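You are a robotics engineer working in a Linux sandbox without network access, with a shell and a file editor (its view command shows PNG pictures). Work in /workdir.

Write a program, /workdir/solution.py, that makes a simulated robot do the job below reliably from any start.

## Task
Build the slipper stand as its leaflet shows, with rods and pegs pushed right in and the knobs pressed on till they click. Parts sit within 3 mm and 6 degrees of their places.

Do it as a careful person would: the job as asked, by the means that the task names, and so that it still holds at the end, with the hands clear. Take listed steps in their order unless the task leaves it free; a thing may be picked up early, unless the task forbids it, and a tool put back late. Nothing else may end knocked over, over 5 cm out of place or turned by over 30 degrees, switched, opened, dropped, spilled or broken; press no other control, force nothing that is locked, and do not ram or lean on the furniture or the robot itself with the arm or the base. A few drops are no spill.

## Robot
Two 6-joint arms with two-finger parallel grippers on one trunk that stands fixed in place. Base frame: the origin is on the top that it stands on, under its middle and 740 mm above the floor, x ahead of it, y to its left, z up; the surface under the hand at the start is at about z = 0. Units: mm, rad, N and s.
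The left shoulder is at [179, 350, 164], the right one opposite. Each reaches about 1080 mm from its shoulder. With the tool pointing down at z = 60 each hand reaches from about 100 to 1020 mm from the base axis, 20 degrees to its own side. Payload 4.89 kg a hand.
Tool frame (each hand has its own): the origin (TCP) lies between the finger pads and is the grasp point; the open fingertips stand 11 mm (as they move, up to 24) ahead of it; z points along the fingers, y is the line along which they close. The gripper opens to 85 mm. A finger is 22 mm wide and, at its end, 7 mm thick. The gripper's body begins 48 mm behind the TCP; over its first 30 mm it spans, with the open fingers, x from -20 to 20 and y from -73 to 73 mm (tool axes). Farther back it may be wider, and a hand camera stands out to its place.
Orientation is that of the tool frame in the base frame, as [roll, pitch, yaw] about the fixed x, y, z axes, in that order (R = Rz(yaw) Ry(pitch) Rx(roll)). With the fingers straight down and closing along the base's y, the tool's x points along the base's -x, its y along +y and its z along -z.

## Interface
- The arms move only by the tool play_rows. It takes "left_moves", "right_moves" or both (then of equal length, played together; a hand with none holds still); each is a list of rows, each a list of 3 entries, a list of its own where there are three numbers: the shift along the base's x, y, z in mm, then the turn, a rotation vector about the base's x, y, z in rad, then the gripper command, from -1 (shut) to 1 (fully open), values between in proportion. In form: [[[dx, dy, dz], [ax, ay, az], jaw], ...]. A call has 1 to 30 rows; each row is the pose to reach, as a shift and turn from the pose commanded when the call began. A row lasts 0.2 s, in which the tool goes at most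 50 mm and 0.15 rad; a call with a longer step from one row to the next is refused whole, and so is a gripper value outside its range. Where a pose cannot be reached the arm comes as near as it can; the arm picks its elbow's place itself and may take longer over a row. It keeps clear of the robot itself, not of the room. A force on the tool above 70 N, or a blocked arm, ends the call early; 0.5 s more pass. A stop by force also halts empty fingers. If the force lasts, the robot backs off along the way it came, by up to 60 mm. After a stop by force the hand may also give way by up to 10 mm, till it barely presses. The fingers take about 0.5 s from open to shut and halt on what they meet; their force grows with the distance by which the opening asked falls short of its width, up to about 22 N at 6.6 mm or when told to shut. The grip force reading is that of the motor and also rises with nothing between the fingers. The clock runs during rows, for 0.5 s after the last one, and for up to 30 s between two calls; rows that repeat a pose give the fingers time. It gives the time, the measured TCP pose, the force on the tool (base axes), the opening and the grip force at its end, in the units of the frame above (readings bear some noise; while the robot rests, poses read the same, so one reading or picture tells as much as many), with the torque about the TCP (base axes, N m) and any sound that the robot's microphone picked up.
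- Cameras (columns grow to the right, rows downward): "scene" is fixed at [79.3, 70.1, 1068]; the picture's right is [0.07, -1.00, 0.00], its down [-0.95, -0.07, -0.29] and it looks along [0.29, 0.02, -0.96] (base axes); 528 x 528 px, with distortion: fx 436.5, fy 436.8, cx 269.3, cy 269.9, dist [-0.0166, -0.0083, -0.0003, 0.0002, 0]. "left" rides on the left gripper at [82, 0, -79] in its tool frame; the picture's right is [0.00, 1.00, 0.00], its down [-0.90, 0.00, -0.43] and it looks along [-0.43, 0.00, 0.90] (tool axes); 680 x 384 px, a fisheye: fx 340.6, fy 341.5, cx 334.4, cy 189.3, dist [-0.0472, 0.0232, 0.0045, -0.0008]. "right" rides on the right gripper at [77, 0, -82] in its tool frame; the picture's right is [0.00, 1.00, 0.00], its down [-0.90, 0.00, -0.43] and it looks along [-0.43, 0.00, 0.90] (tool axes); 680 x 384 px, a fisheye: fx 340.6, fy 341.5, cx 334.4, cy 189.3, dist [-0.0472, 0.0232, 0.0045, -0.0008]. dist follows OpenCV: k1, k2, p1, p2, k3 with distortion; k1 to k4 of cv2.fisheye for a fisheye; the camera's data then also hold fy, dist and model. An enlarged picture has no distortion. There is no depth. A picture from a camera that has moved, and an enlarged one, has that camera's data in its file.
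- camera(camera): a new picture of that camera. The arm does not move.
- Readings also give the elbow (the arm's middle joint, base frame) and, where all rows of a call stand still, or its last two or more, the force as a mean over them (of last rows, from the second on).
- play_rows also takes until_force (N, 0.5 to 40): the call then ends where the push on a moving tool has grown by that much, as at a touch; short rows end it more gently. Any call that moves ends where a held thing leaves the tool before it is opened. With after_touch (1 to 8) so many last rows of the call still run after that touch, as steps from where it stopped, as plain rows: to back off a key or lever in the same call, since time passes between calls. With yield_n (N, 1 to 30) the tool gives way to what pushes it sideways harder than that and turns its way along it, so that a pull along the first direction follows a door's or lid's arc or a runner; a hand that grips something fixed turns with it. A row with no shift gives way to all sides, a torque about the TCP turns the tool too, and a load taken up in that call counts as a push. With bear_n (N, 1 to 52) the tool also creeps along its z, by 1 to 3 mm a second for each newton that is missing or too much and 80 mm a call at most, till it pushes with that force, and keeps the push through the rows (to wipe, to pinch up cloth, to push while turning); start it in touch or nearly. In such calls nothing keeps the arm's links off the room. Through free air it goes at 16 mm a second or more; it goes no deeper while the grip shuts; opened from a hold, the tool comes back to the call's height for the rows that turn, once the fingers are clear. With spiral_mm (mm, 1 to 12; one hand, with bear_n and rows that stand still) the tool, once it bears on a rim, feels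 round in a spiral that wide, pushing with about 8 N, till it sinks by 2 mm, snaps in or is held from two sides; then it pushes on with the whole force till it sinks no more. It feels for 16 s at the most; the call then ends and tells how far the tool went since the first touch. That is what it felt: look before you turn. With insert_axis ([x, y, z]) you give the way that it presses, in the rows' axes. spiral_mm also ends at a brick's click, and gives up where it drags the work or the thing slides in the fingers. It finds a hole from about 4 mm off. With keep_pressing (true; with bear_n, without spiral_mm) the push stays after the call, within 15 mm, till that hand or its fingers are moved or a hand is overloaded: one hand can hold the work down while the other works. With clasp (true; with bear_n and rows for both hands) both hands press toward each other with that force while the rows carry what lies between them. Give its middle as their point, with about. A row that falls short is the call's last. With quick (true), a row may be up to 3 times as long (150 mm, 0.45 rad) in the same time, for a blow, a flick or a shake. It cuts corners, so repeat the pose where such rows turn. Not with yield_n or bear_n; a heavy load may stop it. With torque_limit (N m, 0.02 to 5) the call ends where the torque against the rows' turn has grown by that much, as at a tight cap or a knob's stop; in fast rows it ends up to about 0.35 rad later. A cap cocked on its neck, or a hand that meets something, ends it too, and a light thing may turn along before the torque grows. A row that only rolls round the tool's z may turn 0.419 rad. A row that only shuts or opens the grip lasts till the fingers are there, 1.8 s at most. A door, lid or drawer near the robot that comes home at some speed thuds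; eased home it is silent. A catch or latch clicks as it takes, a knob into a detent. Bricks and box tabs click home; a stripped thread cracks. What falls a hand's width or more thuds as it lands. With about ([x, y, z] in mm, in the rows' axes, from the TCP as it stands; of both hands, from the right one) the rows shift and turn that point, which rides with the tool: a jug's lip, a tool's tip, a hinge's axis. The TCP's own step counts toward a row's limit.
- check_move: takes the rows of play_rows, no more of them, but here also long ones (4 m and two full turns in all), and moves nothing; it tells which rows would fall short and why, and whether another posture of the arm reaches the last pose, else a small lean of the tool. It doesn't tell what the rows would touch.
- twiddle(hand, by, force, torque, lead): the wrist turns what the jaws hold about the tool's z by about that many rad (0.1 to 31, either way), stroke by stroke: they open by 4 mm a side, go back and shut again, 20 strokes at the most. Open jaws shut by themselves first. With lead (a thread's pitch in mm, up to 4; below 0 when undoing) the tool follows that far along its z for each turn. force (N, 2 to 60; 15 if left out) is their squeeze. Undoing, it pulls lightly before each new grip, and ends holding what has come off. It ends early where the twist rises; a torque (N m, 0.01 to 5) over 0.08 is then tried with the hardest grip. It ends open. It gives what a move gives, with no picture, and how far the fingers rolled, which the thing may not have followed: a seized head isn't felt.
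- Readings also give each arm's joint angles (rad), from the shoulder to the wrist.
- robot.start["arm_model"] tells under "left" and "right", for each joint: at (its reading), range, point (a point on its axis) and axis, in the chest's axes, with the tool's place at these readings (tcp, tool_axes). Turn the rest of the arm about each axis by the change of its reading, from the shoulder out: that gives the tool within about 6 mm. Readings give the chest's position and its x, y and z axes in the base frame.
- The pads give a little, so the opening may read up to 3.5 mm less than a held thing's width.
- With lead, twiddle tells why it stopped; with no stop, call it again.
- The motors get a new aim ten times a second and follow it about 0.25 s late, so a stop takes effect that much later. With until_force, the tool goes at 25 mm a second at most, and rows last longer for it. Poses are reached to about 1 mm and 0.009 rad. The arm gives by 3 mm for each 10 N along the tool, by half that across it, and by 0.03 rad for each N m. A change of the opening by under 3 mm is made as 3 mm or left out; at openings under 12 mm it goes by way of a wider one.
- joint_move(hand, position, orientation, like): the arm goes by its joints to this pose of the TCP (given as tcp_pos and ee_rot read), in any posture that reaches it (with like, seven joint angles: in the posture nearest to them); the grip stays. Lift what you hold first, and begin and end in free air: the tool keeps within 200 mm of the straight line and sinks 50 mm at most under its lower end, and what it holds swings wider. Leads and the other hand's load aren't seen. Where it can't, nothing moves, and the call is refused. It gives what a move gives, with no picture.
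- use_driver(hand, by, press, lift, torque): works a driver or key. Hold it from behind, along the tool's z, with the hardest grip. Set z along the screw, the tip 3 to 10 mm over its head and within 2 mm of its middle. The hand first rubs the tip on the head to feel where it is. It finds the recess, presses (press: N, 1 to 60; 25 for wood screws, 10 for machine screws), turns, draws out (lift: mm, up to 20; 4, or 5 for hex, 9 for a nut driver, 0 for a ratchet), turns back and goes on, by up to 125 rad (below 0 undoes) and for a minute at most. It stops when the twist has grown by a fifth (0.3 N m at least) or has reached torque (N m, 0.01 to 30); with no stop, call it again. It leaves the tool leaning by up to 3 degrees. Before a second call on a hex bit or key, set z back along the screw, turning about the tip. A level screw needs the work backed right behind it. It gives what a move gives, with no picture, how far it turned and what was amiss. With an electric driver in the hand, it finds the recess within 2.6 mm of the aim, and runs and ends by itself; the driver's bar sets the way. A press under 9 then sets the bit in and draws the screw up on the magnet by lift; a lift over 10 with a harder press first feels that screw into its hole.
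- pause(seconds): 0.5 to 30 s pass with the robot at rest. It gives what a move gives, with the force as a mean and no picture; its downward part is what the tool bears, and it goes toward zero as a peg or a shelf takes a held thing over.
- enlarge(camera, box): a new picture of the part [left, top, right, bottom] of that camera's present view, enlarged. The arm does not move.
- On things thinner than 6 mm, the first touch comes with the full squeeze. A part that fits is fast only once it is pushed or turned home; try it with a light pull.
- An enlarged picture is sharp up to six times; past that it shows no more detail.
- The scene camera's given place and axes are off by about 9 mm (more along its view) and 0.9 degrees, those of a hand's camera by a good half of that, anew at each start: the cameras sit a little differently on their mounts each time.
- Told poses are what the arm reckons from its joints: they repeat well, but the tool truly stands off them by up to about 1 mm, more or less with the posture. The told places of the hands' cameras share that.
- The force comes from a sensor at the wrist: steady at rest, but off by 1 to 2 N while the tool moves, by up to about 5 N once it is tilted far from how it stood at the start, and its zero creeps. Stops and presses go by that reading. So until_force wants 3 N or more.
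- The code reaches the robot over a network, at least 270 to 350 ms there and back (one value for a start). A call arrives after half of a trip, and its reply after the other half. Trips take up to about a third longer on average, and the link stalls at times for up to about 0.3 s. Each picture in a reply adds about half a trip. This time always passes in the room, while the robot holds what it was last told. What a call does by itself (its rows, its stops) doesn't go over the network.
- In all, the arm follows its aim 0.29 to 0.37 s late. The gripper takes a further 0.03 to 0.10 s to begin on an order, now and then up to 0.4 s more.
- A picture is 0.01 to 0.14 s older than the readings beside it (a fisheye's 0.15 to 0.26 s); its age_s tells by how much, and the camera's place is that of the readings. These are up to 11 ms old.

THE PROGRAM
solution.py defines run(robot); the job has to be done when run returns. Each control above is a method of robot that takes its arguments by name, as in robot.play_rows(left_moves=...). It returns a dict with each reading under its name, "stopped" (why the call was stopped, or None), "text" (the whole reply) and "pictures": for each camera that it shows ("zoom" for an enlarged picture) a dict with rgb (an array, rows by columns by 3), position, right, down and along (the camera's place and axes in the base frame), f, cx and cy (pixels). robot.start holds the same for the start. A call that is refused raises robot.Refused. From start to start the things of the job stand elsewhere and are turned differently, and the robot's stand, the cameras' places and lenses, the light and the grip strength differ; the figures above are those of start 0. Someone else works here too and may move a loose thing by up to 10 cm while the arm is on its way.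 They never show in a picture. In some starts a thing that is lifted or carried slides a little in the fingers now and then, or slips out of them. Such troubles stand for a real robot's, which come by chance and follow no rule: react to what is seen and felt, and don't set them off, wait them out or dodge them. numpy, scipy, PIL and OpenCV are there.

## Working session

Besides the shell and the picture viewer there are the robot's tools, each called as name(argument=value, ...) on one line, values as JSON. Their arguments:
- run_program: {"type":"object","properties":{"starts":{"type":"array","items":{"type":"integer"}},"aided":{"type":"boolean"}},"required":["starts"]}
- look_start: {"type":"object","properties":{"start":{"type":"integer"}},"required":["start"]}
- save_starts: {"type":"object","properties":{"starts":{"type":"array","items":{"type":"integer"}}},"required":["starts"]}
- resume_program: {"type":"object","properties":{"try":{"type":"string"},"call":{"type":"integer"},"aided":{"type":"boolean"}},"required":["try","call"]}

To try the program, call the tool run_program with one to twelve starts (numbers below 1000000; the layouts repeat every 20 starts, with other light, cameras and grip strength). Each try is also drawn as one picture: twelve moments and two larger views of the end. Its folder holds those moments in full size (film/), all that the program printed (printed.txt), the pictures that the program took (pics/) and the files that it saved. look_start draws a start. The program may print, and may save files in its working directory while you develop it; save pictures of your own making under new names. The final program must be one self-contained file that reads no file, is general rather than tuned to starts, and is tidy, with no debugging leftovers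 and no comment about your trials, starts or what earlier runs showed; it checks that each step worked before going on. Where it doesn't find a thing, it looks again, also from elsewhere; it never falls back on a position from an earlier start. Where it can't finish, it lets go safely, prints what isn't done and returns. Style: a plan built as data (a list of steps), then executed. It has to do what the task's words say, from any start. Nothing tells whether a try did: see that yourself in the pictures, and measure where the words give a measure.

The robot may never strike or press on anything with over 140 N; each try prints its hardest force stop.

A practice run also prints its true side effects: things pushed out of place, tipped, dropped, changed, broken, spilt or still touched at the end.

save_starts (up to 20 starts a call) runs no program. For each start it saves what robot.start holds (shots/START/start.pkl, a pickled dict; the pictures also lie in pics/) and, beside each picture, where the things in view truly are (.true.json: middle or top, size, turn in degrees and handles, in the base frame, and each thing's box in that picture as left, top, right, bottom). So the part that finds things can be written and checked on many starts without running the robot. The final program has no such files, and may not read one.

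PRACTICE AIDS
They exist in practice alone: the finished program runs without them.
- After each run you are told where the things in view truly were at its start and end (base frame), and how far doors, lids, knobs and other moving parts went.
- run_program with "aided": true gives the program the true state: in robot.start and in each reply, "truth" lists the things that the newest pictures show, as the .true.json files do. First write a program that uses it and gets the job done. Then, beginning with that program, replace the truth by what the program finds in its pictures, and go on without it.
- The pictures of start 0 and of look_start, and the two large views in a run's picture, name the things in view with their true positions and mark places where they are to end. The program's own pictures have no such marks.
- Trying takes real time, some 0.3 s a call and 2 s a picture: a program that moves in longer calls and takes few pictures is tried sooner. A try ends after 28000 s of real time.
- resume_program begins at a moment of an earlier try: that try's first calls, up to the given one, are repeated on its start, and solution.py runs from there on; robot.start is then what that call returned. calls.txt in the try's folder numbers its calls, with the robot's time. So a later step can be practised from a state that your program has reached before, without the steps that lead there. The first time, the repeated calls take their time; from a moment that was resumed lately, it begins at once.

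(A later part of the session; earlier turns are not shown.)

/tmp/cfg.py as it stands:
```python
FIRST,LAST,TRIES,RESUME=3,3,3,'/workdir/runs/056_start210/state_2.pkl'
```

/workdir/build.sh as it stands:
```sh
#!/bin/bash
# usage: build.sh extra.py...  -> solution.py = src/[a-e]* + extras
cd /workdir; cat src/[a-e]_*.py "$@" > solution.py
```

```bash
cd /workdir; ls; wc -l src/*.py; diff -r src_v8 src; cat final.sh mk.sh
```

```text
__pycache__
build.sh
cal0.pkl
dbg.py
dev.py
ed.py
ends.py
final.sh
final_042.py
g.sh
lib0.py
mk.sh
mont.py
pics
refit.py
runs
s.sh
shots
solution.py
src
src_v1
src_v2
src_v3
src_v4
src_v5
src_v6
src_v7
src_v8
start0
t1.py
t10.py
t11.py
t12.py
t13.py
t14.py
t15.py
t16.py
t17.py
t2.py
t3.py
t4.py
t5.py
t6.py
t7.py
t8.py
t9.py
v.py
x1.py
x10.py
x11.py
x12.py
x13.py
x2.py
x3.py
x4.py
x5.py
x6.py
x7.py
x8.py
x9.py
x_survey.py
   64 src/a_geom.py
   89 src/b_shape.py
  161 src/c_fit.py
  174 src/d_parts.py
  224 src/e_hand.py
  954 src/f_job.py
   10 src/g_run.py
 1676 total
diff -r src_v8/b_shape.py src/b_shape.py
58a59,65
>     def moved(self, T):
>         """The same thing, if it has no tubes, with its frame at T."""
>         other, turn = Shape(self.step), T[:3, :3].T
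>         other.points, other.tangents, other.corners = apply(T, self.points), self.tangents @ turn, apply(T, self.corners)
>         other.solids = [(normals @ turn, offsets + normals @ turn @ T[:3, 3]) for normals, offsets in self.solids]
>         return other
> 
diff -r src_v8/d_parts.py src/d_parts.py
15a16
> FALLEN_BOARD = BOARD.moved(frame(-61, pitch=90))
84a86
>     Kind("fallen board", FALLEN_BOARD, wood, 17, 23, ((-77, -61, 40), (49, 77, 13), (-61, 49, 70)), period=360, lying=6),
diff -r src_v8/f_job.py src/f_job.py
41a42
>     tilt: float = 0   # how far the hand leans toward its +x
45c46
<         return [frame(roll=lean) @ tool(x, 0, self.tips + fingertip(self.width), yaw)
---
>         return [frame(x, pitch=self.tilt, roll=lean) @ tool(0, 0, self.tips + fingertip(self.width), yaw)
57a59
>     "fallen board": [Hold((59,), 1.5, 26, 44, (0,), 35)],
323c325
<         top = 172 if any(step.kind == "side board" for step in self.mounted) else 50
---
>         top = 172 if sum(step.kind == "side board" for step in self.mounted) == 2 else 50
485a488,500
>     def stand_up(self, hand):
>         """If a side board lies flat where it was lost, stand it on its tongue in the tray."""
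>         kind = KINDS["fallen board"]
>         pose = self.find(hand, kind, self.left_at)
>         if pose is None:
>             return
>         self.take(hand, kind, pose, self.grip_for(hand, kind, pose, RELAY_HOLDS[kind.name]))
>         place = self.trays[hand.side] @ frame(60, 35, TRAY_FLOOR + 77, 0, -90)
>         for _ in range(2):
>             self.travel(hand, shifted(hand.placing(place, False), 60 * UP), 230)
>             self.sight_load(hand, kind)
>         self.put_down(hand, hand.placing(place, False), 0)
> 
487a503,504
>         if kind.shape is BOARD:
>             self.stand_up(hand)
#!/bin/bash
cd /workdir; cat src/[a-z]_*.py | grep -vE '^\s*log\(' > solution.py; python -m py_compile solution.py; python -m pyflakes solution.py 2>/dev/null; grep -nE '\blog\(|pp\(' solution.py | grep -v 'np\.log'; wc -l solution.py
#!/bin/bash
# mk.sh first last tries [resume-run-folder]
cd /workdir
R=None; [ -n "$4" ] && R="'/workdir/runs/$4/state_$(($1-1)).pkl'"
echo "FIRST,LAST,TRIES,RESUME=$1,$2,$3,$R" > /tmp/cfg.py
./build.sh src/[f-z]_*.py dbg.py /tmp/cfg.py ${X:-x2.py}
```

```bash
cd /workdir; cat src/a_geom.py src/b_shape.py src/d_parts.py
```

```text
"""Builds the slipper stand as its leaflet shows.

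The hands' cameras find each part by its colour and outline and measure its pose by fitting its edges.
PLAN, at the end, lists the steps. Each one fetches a part, lines it up by sight, puts it in by feel and
checks it; a step that fails is begun again from what the cameras then show.
"""
import itertools
from dataclasses import dataclass
from typing import Callable

import cv2
import numpy as np
from scipy.optimize import least_squares
from scipy.spatial.transform import Rotation

# ---------------------------------------------------------------- frames (mm, 4x4 matrices)


def frame(x=0.0, y=0.0, z=0.0, yaw=0.0, pitch=0.0, roll=0.0):
    """A frame from its origin and its turns about z, y and x in degrees."""
    T = np.eye(4)
    T[:3, :3] = Rotation.from_euler("ZYX", [yaw, pitch, roll], degrees=True).as_matrix()
    T[:3, 3] = x, y, z
    return T


def twist(d):
    """A frame from a shift and a rotation vector."""
    T = np.eye(4)
    T[:3, :3] = Rotation.from_rotvec(d[3:6]).as_matrix()
    T[:3, 3] = d[:3]
    return T


def untwist(T):
    return np.r_[T[:3, 3], Rotation.from_matrix(T[:3, :3]).as_rotvec()]


def shifted(T, d):
    T = T.copy()
    T[:3, 3] += d
    return T


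def apply(T, points):
    return np.asarray(points, float) @ T[:3, :3].T + T[:3, 3]


def heading(T):
    return np.degrees(np.arctan2(T[1, 0], T[0, 0]))


def wrap(angle, period=360.0):
    return (angle + period / 2) % period - period / 2


def unit(v):
    return v / (np.linalg.norm(v, axis=-1, keepdims=True) + 1e-12)


inv = np.linalg.inv
norm = np.linalg.norm
UP = np.array([0.0, 0.0, 1.0])

# ---------------------------------------------------------------- shapes


class Shape:
    """The edges by which a thing is recognised, and convex solids that hide what lies behind."""

    def __init__(self, step=8.0):
        self.step = step
        self.points, self.tangents = np.zeros((0, 3)), np.zeros((0, 3))
        self.tubes, self.solids, self.corners = [], [], np.zeros((0, 3))

    def _add(self, points, tangents):
        self.points = np.vstack([self.points, points])
        self.tangents = np.vstack([self.tangents, np.broadcast_to(tangents, points.shape)])

    def line(self, a, b):
        a, b = np.array(a, float), np.array(b, float)
        n = max(2, round(norm(b - a) / self.step))
        self._add(a + np.outer((np.arange(n) + 1) / (n + 1), b - a), unit(b - a))
        return self

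    def loop(self, corners):
        for a, b in zip(corners, corners[1:] + corners[:1]):
            self.line(a, b)
        return self

    def rim(self, x, half_x, half_y, z):
        """A level rectangle."""
        return self.loop([(x + i * half_x, j * half_y, z) for i, j in ((-1, -1), (1, -1), (1, 1), (-1, 1))])

    def ring(self, x, y, z, radius):
        """A circle about an axis along x."""
        a = np.linspace(0, 2 * np.pi, max(12, round(2.5 * np.pi * radius / self.step)), endpoint=False)
        self._add(np.c_[0 * a + x, y + radius * np.cos(a), z + radius * np.sin(a)],
                  np.c_[0 * a, -np.sin(a), np.cos(a)])
        return self

    def solid(self, low, high):
        self.solids.append((np.vstack([np.eye(3), -np.eye(3)]), np.r_[high, np.negative(low)] - 0.25))
        self.corners = np.vstack([self.corners, list(itertools.product(*zip(low, high)))])
        return self

    def block(self, half_x, half_y, z0, z1, top=True, foot=True):
        for z in [z1] * top + [z0] * foot:
            self.rim(0, half_x, half_y, z)
        for i, j in itertools.product((-1, 1), repeat=2):
            self.line((i * half_x, j * half_y, z0), (i * half_x, j * half_y, z1))
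        return self.solid((-half_x, -half_y, z0), (half_x, half_y, z1))

    def tube(self, x0, x1, radius, outlined=True):
        """A cylinder on the x axis."""
        self.tubes += [(x0, x1, radius)] * outlined
        a = np.arange(12) * np.pi / 6
        normals = np.vstack([np.c_[0 * a, np.cos(a), np.sin(a)], [1, 0, 0], [-1, 0, 0]])
        self.solids.append((normals, np.r_[0 * a + 0.93 * radius, x1 - 0.2, -x0 - 0.2]))
        self.corners = np.vstack([self.corners, list(itertools.product((x0, x1), *[(-radius, radius)] * 2))])
        return self

    def moved(self, T):
        """The same thing, if it has no tubes, with its frame at T."""
        other, turn = Shape(self.step), T[:3, :3].T
        other.points, other.tangents, other.corners = apply(T, self.points), self.tangents @ turn, apply(T, self.corners)
        other.solids = [(normals @ turn, offsets + normals @ turn @ T[:3, 3]) for normals, offsets in self.solids]
        return other

    def outline(self, eye):
        """Points on the edges and their directions, for an eye given in the thing's frame."""
        points, tangents = [self.points], [self.tangents]
        for x0, x1, radius in self.tubes:
            n = max(4, round((x1 - x0) / self.step))
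            x = x0 + (x1 - x0) * (np.arange(n) + 0.5) / n
            aside = np.arccos(min(1.0, radius / norm(eye[1:])))
            for a in np.arctan2(eye[2], eye[1]) + np.array([-aside, aside]):
                points.append(np.c_[x, 0 * x + radius * np.cos(a), 0 * x + radius * np.sin(a)])
                tangents.append(np.tile([1.0, 0, 0], (n, 1)))
        return np.vstack(points), np.vstack(tangents)

    def hides(self, pose, points, eye):
        """Which of the points the thing at this pose hides from the eye."""
        local = inv(pose)
        start, end = apply(local, points), apply(local, eye)
        hidden = np.zeros(len(points), bool)
        for normals, offsets in self.solids:
            rate = (end - start) @ normals.T + 1e-9
            t = (offsets - start @ normals.T) / rate
            hidden |= np.where(rate < 0, t, 0).max(1).clip(0) < np.where(rate > 0, t, 1).min(1).clip(None, 1)
        return hidden


# ---------------------------------------------------------------- the kit
# The stand's frame lies under the middle of the base, x to the right and y to the back as seen
# from the label. Rods and pegs point along their -x; a knob's bore opens toward its +x.

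BASE_TOP, RECESS_FLOOR, BOARD_X = 24.0, 18.0, 81.0
ROD_Y, ROD_Z, ROD_END, KNOB_Z = 54.0, 116.0, 105.0, 115.4
RAIL_Z, PEG_Z, PEG_END = 134.0, 152.8, 120.0
TRAY_FLOOR = 5.0

BASE = (Shape(10).block(105, 75, 0, BASE_TOP, foot=False).rim(0, 66, 61, BASE_TOP)
        .rim(-BOARD_X, 6.55, 40.55, BASE_TOP).rim(BOARD_X, 6.55, 40.55, BASE_TOP))
PLATE = Shape(8).rim(0, 65, 60, 6).solid((-65, -60, 0), (65, 60, 6)).solid((-52, -5, 6), (52, 5, 30))
BOARD = Shape(8).block(6, 70, 0, 110).block(6, 13, 110, 138, False, False).block(6, 40, -16, 0, top=False)
for face in (-6, 6):
    BOARD.ring(face, -ROD_Y, 92, 5.75).ring(face, ROD_Y, 92, 5.75).ring(face, 0, 128.8, 4.75)
FALLEN_BOARD = BOARD.moved(frame(-61, pitch=90))
ROD = Shape(6).tube(-99.5, 85, 5).tube(85, 101.5, 9.5).ring(85, 0, 0, 9.5).ring(-103, 0, 0, 2.5).ring(103, 0, 0, 8)
PEG = Shape(4).tube(-27, 10, 4).tube(10, 28.5, 7.5).ring(10, 0, 0, 7.5).ring(-30, 0, 0, 2).ring(30, 0, 0, 6)
KNOB = (Shape(3).tube(-9.5, 12.5, 11).tube(-12.5, -9.5, 8.6, outlined=False)
        .ring(12.5, 0, 0, 11).ring(-9.5, 0, 0, 11).ring(-12.5, 0, 0, 8))
ROD_STUB = Shape(1).tube(-97.5, -91, 5)
RAIL = (Shape(7).block(100, 22, 0, 14, foot=False).rim(0, 45.8, 2.6, 14)
        .rim(-BOARD_X, 6.6, 13.6, 14).rim(BOARD_X, 6.6, 13.6, 14))
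SIGN = Shape(5).block(45, 2, 0, 32)
SIGN_IN_TRAY = [(x, 88, 38) for x in range(-105, -14, 10)]    # its top edge, as it stands in the right tray's holder


def ramp(x, zero, one):
    return ((x - zero) / (one - zero)).clip(0, 1)


def tint(rgb, cast=(0.0, 0.0)):
    """Red over green and green over blue as logarithms, less the camera's cast, and lightness."""
    c = np.log(np.asarray(rgb, np.float32) + 8)
    return c[..., 0] - c[..., 1] - cast[0], c[..., 1] - c[..., 2] - cast[1], c.mean(-1)


def red(a, b, light):
    return ramp(a - b, 0.0, 0.12) * ramp(a, 0.1, 0.2)


def bright_red(a, b, light):
    return ramp(a - b, 0.25, 0.55)


def brass(a, b, light):
    return ramp(b, 0.55, 0.8) * ramp(b - a, 0.25, 0.45)


def wood(a, b, light):
    return ramp(a, 0.04, 0.12) * ramp(b - a, 0.02, 0.12) * ramp(b, 0.9, 0.7)


def green(a, b, light):
    return ramp(a, -0.02, -0.08)


def black(a, b, light):
    return ramp(a, -0.08, -0.03) * ramp(np.maximum(a, b), 0.3, 0.2) * ramp(light, 0.1, -0.15)


def white(a, b, light):
    return ramp(a, -0.08, -0.03) * ramp(np.maximum(a, b), 0.36, 0.26) * ramp(light, -0.1, 0.25)


@dataclass(frozen=True)
class Kind:
    """A kind of thing as it lies ready."""
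    name: str
    shape: Shape
    colour: Callable
    rest: float             # height of its frame
    level: float            # height at which its outline is seen from above
    outline: tuple          # rectangles (x from, x to, half width) that it fills
    holes: tuple = ()       # rectangles within them
    period: float = 180.0   # turn after which it looks the same
    round: bool = False
    lying: float = None     # height of its frame over a flat top on which it has come to lie


KINDS = {k.name: k for k in (
    Kind("tray", Shape(), green, 0, 12, ((-146, 146, 123.5),)),
    Kind("base", BASE, red, 0, 24, ((-105, 105, 75),), ((-66, 66, 61), (-87.5, -74.5, 40.5), (74.5, 87.5, 40.5))),
    Kind("heel plate", PLATE, black, 5, 11, ((-65, 65, 60),), lying=0),
    Kind("side board", BOARD, wood, 22, 132, ((-6, 6, 70),)),
    Kind("fallen board", FALLEN_BOARD, wood, 17, 23, ((-77, -61, 40), (49, 77, 13), (-61, 49, 70)), period=360, lying=6),
    Kind("rod", ROD, brass, 22.3, 22.3, ((-103, 85, 5), (85, 103, 9.5)), period=360, round=True, lying=7.4),
    Kind("knob", KNOB, black, 22.3, 22.3, ((-12.5, 12.5, 11),), round=True, lying=11),
    Kind("cross rail", RAIL, red, 13, 26, ((-100, 100, 22),), ((-87.5, -74.5, 13.6), (74.5, 87.5, 13.6)), lying=0),
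    Kind("peg", PEG, bright_red, 22.3, 22.3, ((-30, 10, 4), (10, 30, 7.5)), period=360, round=True, lying=7),
    Kind("sign", SIGN, white, 6, 38, ((-45, 45, 2),)))}


def spot(kind, view, centre, radius, cast):
    """Where things of this kind lie within `radius` of a point: (score, pose), the best first."""
    size = max(max(abs(v) for v in r) for r in kind.outline)
    scale = 2.0 if size > 80 and not kind.round else 1.5
    n = int((radius + 1.3 * size) / scale)
    x, y = np.meshgrid(*[np.arange(-n, n + 1) * scale] * 2)
    ground = np.dstack([x + centre[0], y + centre[1], 0 * x + kind.level])
    uv = view.project(ground)
    blur = 0.4 * norm(uv[n, n + 1] - uv[n, n]) + 0.3
    rgb = view.sample(cv2.GaussianBlur(view.rgb.astype(np.float32), (0, 0), blur), uv)
    inside = ((uv > 0) & (uv < np.array(view.rgb.shape[1::-1]) - 1)).all(2)
    a, b, light = tint(rgb, cast)
    colour = kind.colour(a, b, light - np.median(tint(view.rgb[::8, ::8])[2])) * inside
    layers = np.dstack([light, 1.5 * a, 1.5 * b, colour]).astype(np.float32)
    best, best_yaw = np.zeros(x.shape, np.float32), np.zeros(x.shape)

    def mean_over(image, x0, x1, y0, y1):
        """At each pixel, the mean over a rectangle that lies so from it."""
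        box = cv2.blur(image, (max(1, round((x1 - x0) / scale)), max(1, round((y1 - y0) / scale))))
        return np.roll(box, (-round((y0 + y1) / 2 / scale), -round((x0 + x1) / 2 / scale)), (0, 1))

    for yaw in np.arange(0, kind.period, np.clip(np.degrees(1.6 * scale / size), 1.5, 8)):
        turn = cv2.getRotationMatrix2D((n, n), yaw, 1.0)
        turned = cv2.warpAffine(layers, turn, x.shape)
        dx, dy = (norm(cv2.Sobel(turned[..., :3], -1, *d, scale=0.25), axis=2) for d in ((1, 0), (0, 1)))
        across_x, across_y = ((p - q).clip(0) for p, q in ((dx, dy), (dy, dx)))
        across_x = cv2.dilate(across_x / (across_x + 0.06), np.ones((1, 3), np.uint8))
        across_y = cv2.dilate(across_y / (across_y + 0.06), np.ones((3, 1), np.uint8))
        sides = []
        for x0, x1, half in kind.outline + kind.holes:
            sides += [((x1 - x0) ** 0.5, mean_over(across_y, x0, x1, s, s)) for s in (-half, half)]
            sides += [((2 * half) ** 0.5, mean_over(across_x, s, s, -half, half)) for s in (x0, x1)]
        edges = sum(w * m for w, m in sides) / sum(w for w, _ in sides)
        colour = np.ascontiguousarray(turned[..., 3])
        filled = sum(mean_over(colour, x0, x1, -half, half) for x0, x1, half in kind.outline) / len(kind.outline)
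        if kind.colour is not wood:
            x0, x1, half = kind.outline[0][0] - 8, kind.outline[-1][1] + 8, kind.outline[-1][2] + 8
            filled *= 1 - 0.8 * (sum(mean_over(colour, x0, x1, s, s) for s in (-half, half))
                                 + sum(mean_over(colour, s, s, -half, half) for s in (x0, x1))) / 4
        score = cv2.warpAffine(edges * np.sqrt(filled.clip(0)), turn, x.shape, flags=cv2.WARP_INVERSE_MAP)
        best_yaw[score > best] = yaw
        best = np.maximum(best, score)
    best[np.hypot(x, y) > radius] = 0
    found = []
    for _ in range(4):
        i = np.unravel_index(best.argmax(), best.shape)
        found.append((float(best[i]), frame(*ground[i][:2], kind.rest, best_yaw[i])))
        local = apply(inv(found[-1][1]), ground)
        for x0, x1, half in kind.outline:
            best[(abs(local[..., 0] - (x0 + x1) / 2) < max(x1 - x0, 35)) & (abs(local[..., 1]) < half + 20)] = 0
    return found


def coloured(kind, view, pose, cast):
    """Whether a thing at this pose shows its own colour, as far as it is in view."""
    x0, x1, half = kind.outline[-1]
    points = apply(pose, [(x, y, kind.level - kind.rest)
                          for x in np.linspace(x0, x1, 11)[2:-2] for y in (-half / 2, 0, half / 2)])
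    points = points[view.shows(points)]
    if not len(points):
        return False
    a, b, light = tint(view.sample(view.rgb, view.project(points[None])), cast)
    return kind.colour(a, b, light - np.median(tint(view.rgb[::8, ::8])[2])).mean() > 0.2


def recess_shows(view, seat, cast):
    """Whether the base's red shows at a corner of the heel plate's seat."""
    for x, y in itertools.product((-59, 59), (-54, 54)):
        points = apply(seat, list(itertools.product((x - 1, x, x + 1), (y - 1, y, y + 1), (6,))))
        if view.shows(points).all() and red(*tint(view.sample(view.rgb, view.project(points[None])), cast)).min() > 0.5:
            return True
    return False


def colour_cast(view):
    """How far this camera's colours are off, judged by the table's wood."""
    a, b, _ = tint(view.rgb[::4, ::4])
    table = (a > 0.1) & (b > a) & (b < 0.65)
    return (np.median(a[table]) - 0.25, np.median(b[table]) - 0.36) if table.any() else (0.0, 0.0)
```

```bash
cd /workdir; cat src/e_hand.py; cat src/g_run.py
```

```text
# ---------------------------------------------------------------- the hands

FINGERS_DOWN = np.diag([-1.0, 1.0, -1.0, 1.0])
CAMERA_AT = np.array([77.0, 0.0, -81.0])
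CAMERA_PITCH = 25.5
FULL_OPEN = 85.0
WRIST_RANGE = 175.0


class Trouble(Exception):
    """Something did not go as planned."""


class Moved(Trouble):
    """The stand is no longer where it was."""


def tool(x=0.0, y=0.0, z=0.0, yaw=0.0, tilt=0.0, roll=0.0):
    """A tool frame with the fingers down and the camera looking toward `yaw`."""
    return frame(x, y, z, yaw, tilt, roll) @ FINGERS_DOWN


def tool_yaw(T):
    return heading(frame(yaw=-90) @ T[:, [1, 0, 2, 3]])


def fingertip(width):
    """How far the fingertips stand ahead of the TCP at this opening."""
    return 57.15 * np.sqrt(1 - (width / 114.3 - 0.087) ** 2) - 33.3


def gripper_shape(width):
    shape, tip = Shape().solid((-40, -75, -200), (22, 75, -46)), fingertip(width)
    for side in (-1, 1):
        inner, outer = sorted([side * (width / 2 - 0.5), side * (width / 2 + 15)])
        shape.solid((-12, inner, -48), (12, outer, tip + 1.5))
        inner, outer = sorted([side * max(width / 2 - 8, 4), side * 75])
        shape.solid((-20, inner, -48), (20, outer, tip - 36))
    return shape


HULL = np.array([point for x, y, z in (((-20, 20), (-73, -25, 25, 73), (-48, -78)),
                                       ((-40, 40), (-45, 0, 45), (-90, -150)),
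                                       ((60, 100), (-25, 25), (-55, -100))) for point in itertools.product(x, y, z)])


class Hand:
    """One arm. Its frames are in the world: what the arm tells, with its calibrated errors removed."""

    def __init__(self, robot, side):
        self.robot, self.side = robot, side
        self.sign = 1 if side == "left" else -1
        self.axis = np.array(robot.start["arm_model"][side]["point"][0][:2])
        self.mount_error, self.shift_error, self.lean_error = np.eye(4), np.zeros(3), np.zeros(3)
        self.snapped = False
        self.read(robot.start)
        self.aim, self.aim_known, self.opening = self.told, True, FULL_OPEN
        self.lens = View(robot.start["pictures"][side])
        self.mount = inv(self.told) @ self.lens.pose
        self.load = self.hold = self.taken_at = None
        self.idle = self.force

    def read(self, reply):
        def own(name):
            return np.array(reply[f"{self.side}_{name}"], float)
        self.told = frame(*own("tcp_pos"), *np.degrees(own("ee_rot")[::-1]))
        self.force, self.torque = own("contact_force"), own("ft_torque")
        self.width, self.joints = float(own("gripper_width")), own("joint angles")
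        self.snapped |= any("snap" in line for line in reply.get("text", "").splitlines() if "heard" in line)

    def to_world(self, told):
        T = shifted(told, self.shift_error)
        T[:3, :3] = Rotation.from_rotvec(self.lean_error).as_matrix() @ T[:3, :3]
        return T

    def to_told(self, world):
        T = shifted(world, -self.shift_error)
        T[:3, :3] = Rotation.from_rotvec(-self.lean_error).as_matrix() @ T[:3, :3]
        return T

    @property
    def pose(self):
        return self.to_world(self.told)

    @property
    def goal(self):
        return self.to_world(self.aim)

    @property
    def holds(self):
        """Whether the fingers are as far apart as the part that they took is wide."""
        return abs(self.width - self.hold.width) < 3

    def wrist_turn(self, pose):
        """Where the last joint stands at this pose, in degrees, counted the way that yaw is."""
        x, y = pose[:2, 3] - 142 * pose[:2, 2] - self.axis
        pan = np.arctan2(y, x) + self.sign * np.arcsin(min(1.0, 133 / np.hypot(x, y)))
        return wrap(tool_yaw(pose) - np.degrees(pan))

    def turns_through(self, poses, margin):
        """Whether the wrist follows these frames, one after the other, by small turns and well within its range."""
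        turns = np.array([self.wrist_turn(T) for T in poses])
        return abs(np.diff(turns)).max() < 90 and abs(turns).max() < WRIST_RANGE - margin

    def line(self, start, end, step=45.0):
        """Frames along a straight move that turns the way in which the wrist has room."""
        turn = wrap(tool_yaw(end) - tool_yaw(start))
        if abs(self.wrist_turn(end)) < WRIST_RANGE:
            turn += 360 * round((self.wrist_turn(end) - self.wrist_turn(start) - turn) / 360)
        rest = Rotation.from_matrix((inv(start) @ frame(yaw=-turn) @ end)[:3, :3]).as_rotvec()
        shift = end[:3, 3] - start[:3, 3]
        count = int(max(1, np.ceil(norm(shift) / step), np.ceil((abs(np.radians(turn)) + norm(rest)) / 0.14)))
        path = []
        for k in np.arange(1, count + 1) / count:
            T = frame(yaw=k * turn) @ start @ twist(np.r_[0, 0, 0, k * rest])
            T[:3, 3] = start[:3, 3] + k * shift
            path.append(T)
        return path

    def rows(self, path):
        """The frames as rows. Past half a turn the rotation vectors run on, so the wrist keeps its direction."""
        jaw = float(np.clip(2 * self.opening / FULL_OPEN - 1, -1, 1))
        rows, turn = [], np.zeros(3)
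        for T in map(self.to_told, path):
            least = Rotation.from_matrix(T[:3, :3] @ self.aim[:3, :3].T).as_rotvec()
            turn = min(least, least - 2 * np.pi * unit(least), key=lambda v: norm(v - turn))
            rows.append([(T[:3, 3] - self.aim[:3, 3]).tolist(), turn.tolist(), jaw])
        return rows

    def play(self, path, **options):
        """Run along the frames. Returns why the hand stopped short, or None."""
        for first in range(0, len(path), 20):
            part, start = path[first:first + 20], self.aim
            reply = self.robot.play_rows(**{f"{self.side}_moves": self.rows(part)}, **options)
            self.read(reply)
            self.aim = self.to_told(part[-1])
            short = reply["stopped"] or ("out of reach" if "out of reach" in reply["text"] else None)
            self.aim_known &= not short and "bear_n" not in options
            if short and "until_force" in options:
                way = unit(self.aim[:3, 3] - start[:3, 3])
                self.aim = shifted(self.aim, way * (way @ (self.told[:3, 3] - self.aim[:3, 3])))
            elif short or "bear_n" in options:
                self.aim = self.told
            if short:
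                return short
        return None

    def settle(self):
        """After a stop the commanded pose is in doubt. A move by the joints, on the spot, sets it anew."""
        if not self.aim_known or norm((self.told - self.aim)[:3, 3]) > 2:
            log("settle", self.aim_known, (self.told - self.aim)[:3, 3])
            self.aim, self.aim_known = self.told, True
            self.read(self.robot.joint_move(
                hand=self.side, position=self.aim[:3, 3].tolist(), like=self.joints.tolist(),
                orientation=Rotation.from_matrix(self.aim[:3, :3]).as_euler("xyz").tolist()))

    def move(self, *goals, step=45.0, **options):
        """Go by straight lines on which nothing is expected to be in the way."""
        path = [self.goal]
        for goal in goals:
            path += self.line(path[-1], goal, step)
        short = self.play(path[1:], **options)
        if short:
            raise Trouble(f"the {self.side} hand was stopped: {short}")

    def feel(self, shift, force, step=3.0):
        """Move by `shift` until the push has grown by `force`. Returns whether it met something."""
        return bool(self.play(self.line(self.goal, shifted(self.goal, shift), step), until_force=force))

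    def turn_to(self, goal, point, axis):
        """Take up a frame exactly. The arm ignores small turns, so it first rolls a little about an axis."""
        about = frame(*apply(goal, point))
        self.move(about @ twist(np.r_[0, 0, 0, 0.026 * axis]) @ inv(about) @ goal, goal)

    def placing(self, pose, rolls):
        """The tool's frame that has the held part at this pose; a part that rolls, with the fingers upright."""
        down = inv(self.load)[:3, 2]
        return pose @ frame(roll=-np.degrees(np.arctan2(down[1], -down[2])) * rolls) @ inv(self.load)

    def nearer(self, goal, by):
        """A frame moved toward the arm's own axis."""
        return shifted(goal, np.r_[by * unit(self.axis - goal[:2, 3]), 0])

    def home_in(self, goal, point):
        """Without turning, bring a point of the tool's frame to where the goal would have it."""
        return self.feel(apply(goal, point) - apply(self.pose, point), 5, 5)

    def set_opening(self, opening):
        self.opening = opening
        self.play([self.goal] * 3)

    def rest(self, seconds=0.5):
        self.read(self.robot.pause(seconds=seconds))

    def reaches(self, *goals):
        path = [self.goal]
        for goal in goals:
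            path += self.line(path[-1], goal, 400)[::-4][::-1]
        return "every row is in reach" in self.robot.check_move(**{f"{self.side}_moves": self.rows(path[1:])})["text"]

    def camera_at(self, told):
        return self.to_world(told) @ self.mount @ self.mount_error

    def snap(self, points):
        """An enlarged picture of the part of the camera's view that holds these points."""
        self.lens.pose = self.camera_at(self.told)
        uv, size = self.lens.project(points), np.array(self.lens.rgb.shape[1::-1])
        low, high = (uv.min(0) - 8).clip(0, size - 40), (uv.max(0) + 8).clip(40, size)
        box = [int(v) for v in np.r_[low, np.maximum(high, low + 40)]]
        view = View(self.robot.enlarge(camera=self.side, box=box)["pictures"]["zoom"])
        self.told = view.tcp = view.pose @ inv(self.mount)
        view.pose = self.camera_at(self.told)
        view.blockers.append((gripper_shape(self.width), self.pose))
        return view


def vantage(target, distance, yaw, tilt=0.0, above=10.0):
    """The tool frame from which the camera sees a point `above` degrees above its axis."""
    T = tool(yaw=yaw, tilt=tilt)
    angle = np.radians(CAMERA_PITCH - above)
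    sight = CAMERA_AT + distance * np.array([-np.sin(angle), 0, np.cos(angle)])
    return shifted(T, np.array(target, float) - T[:3, :3] @ sight)




def run(robot):
    job = Job(robot)
    for number, step in enumerate(PLAN):
        if not job.perform(step):
            job.let_go()
            print("Not done: " + "; ".join(left.title for left in PLAN[number:]))
            return
    print("The slipper stand is built.")
```

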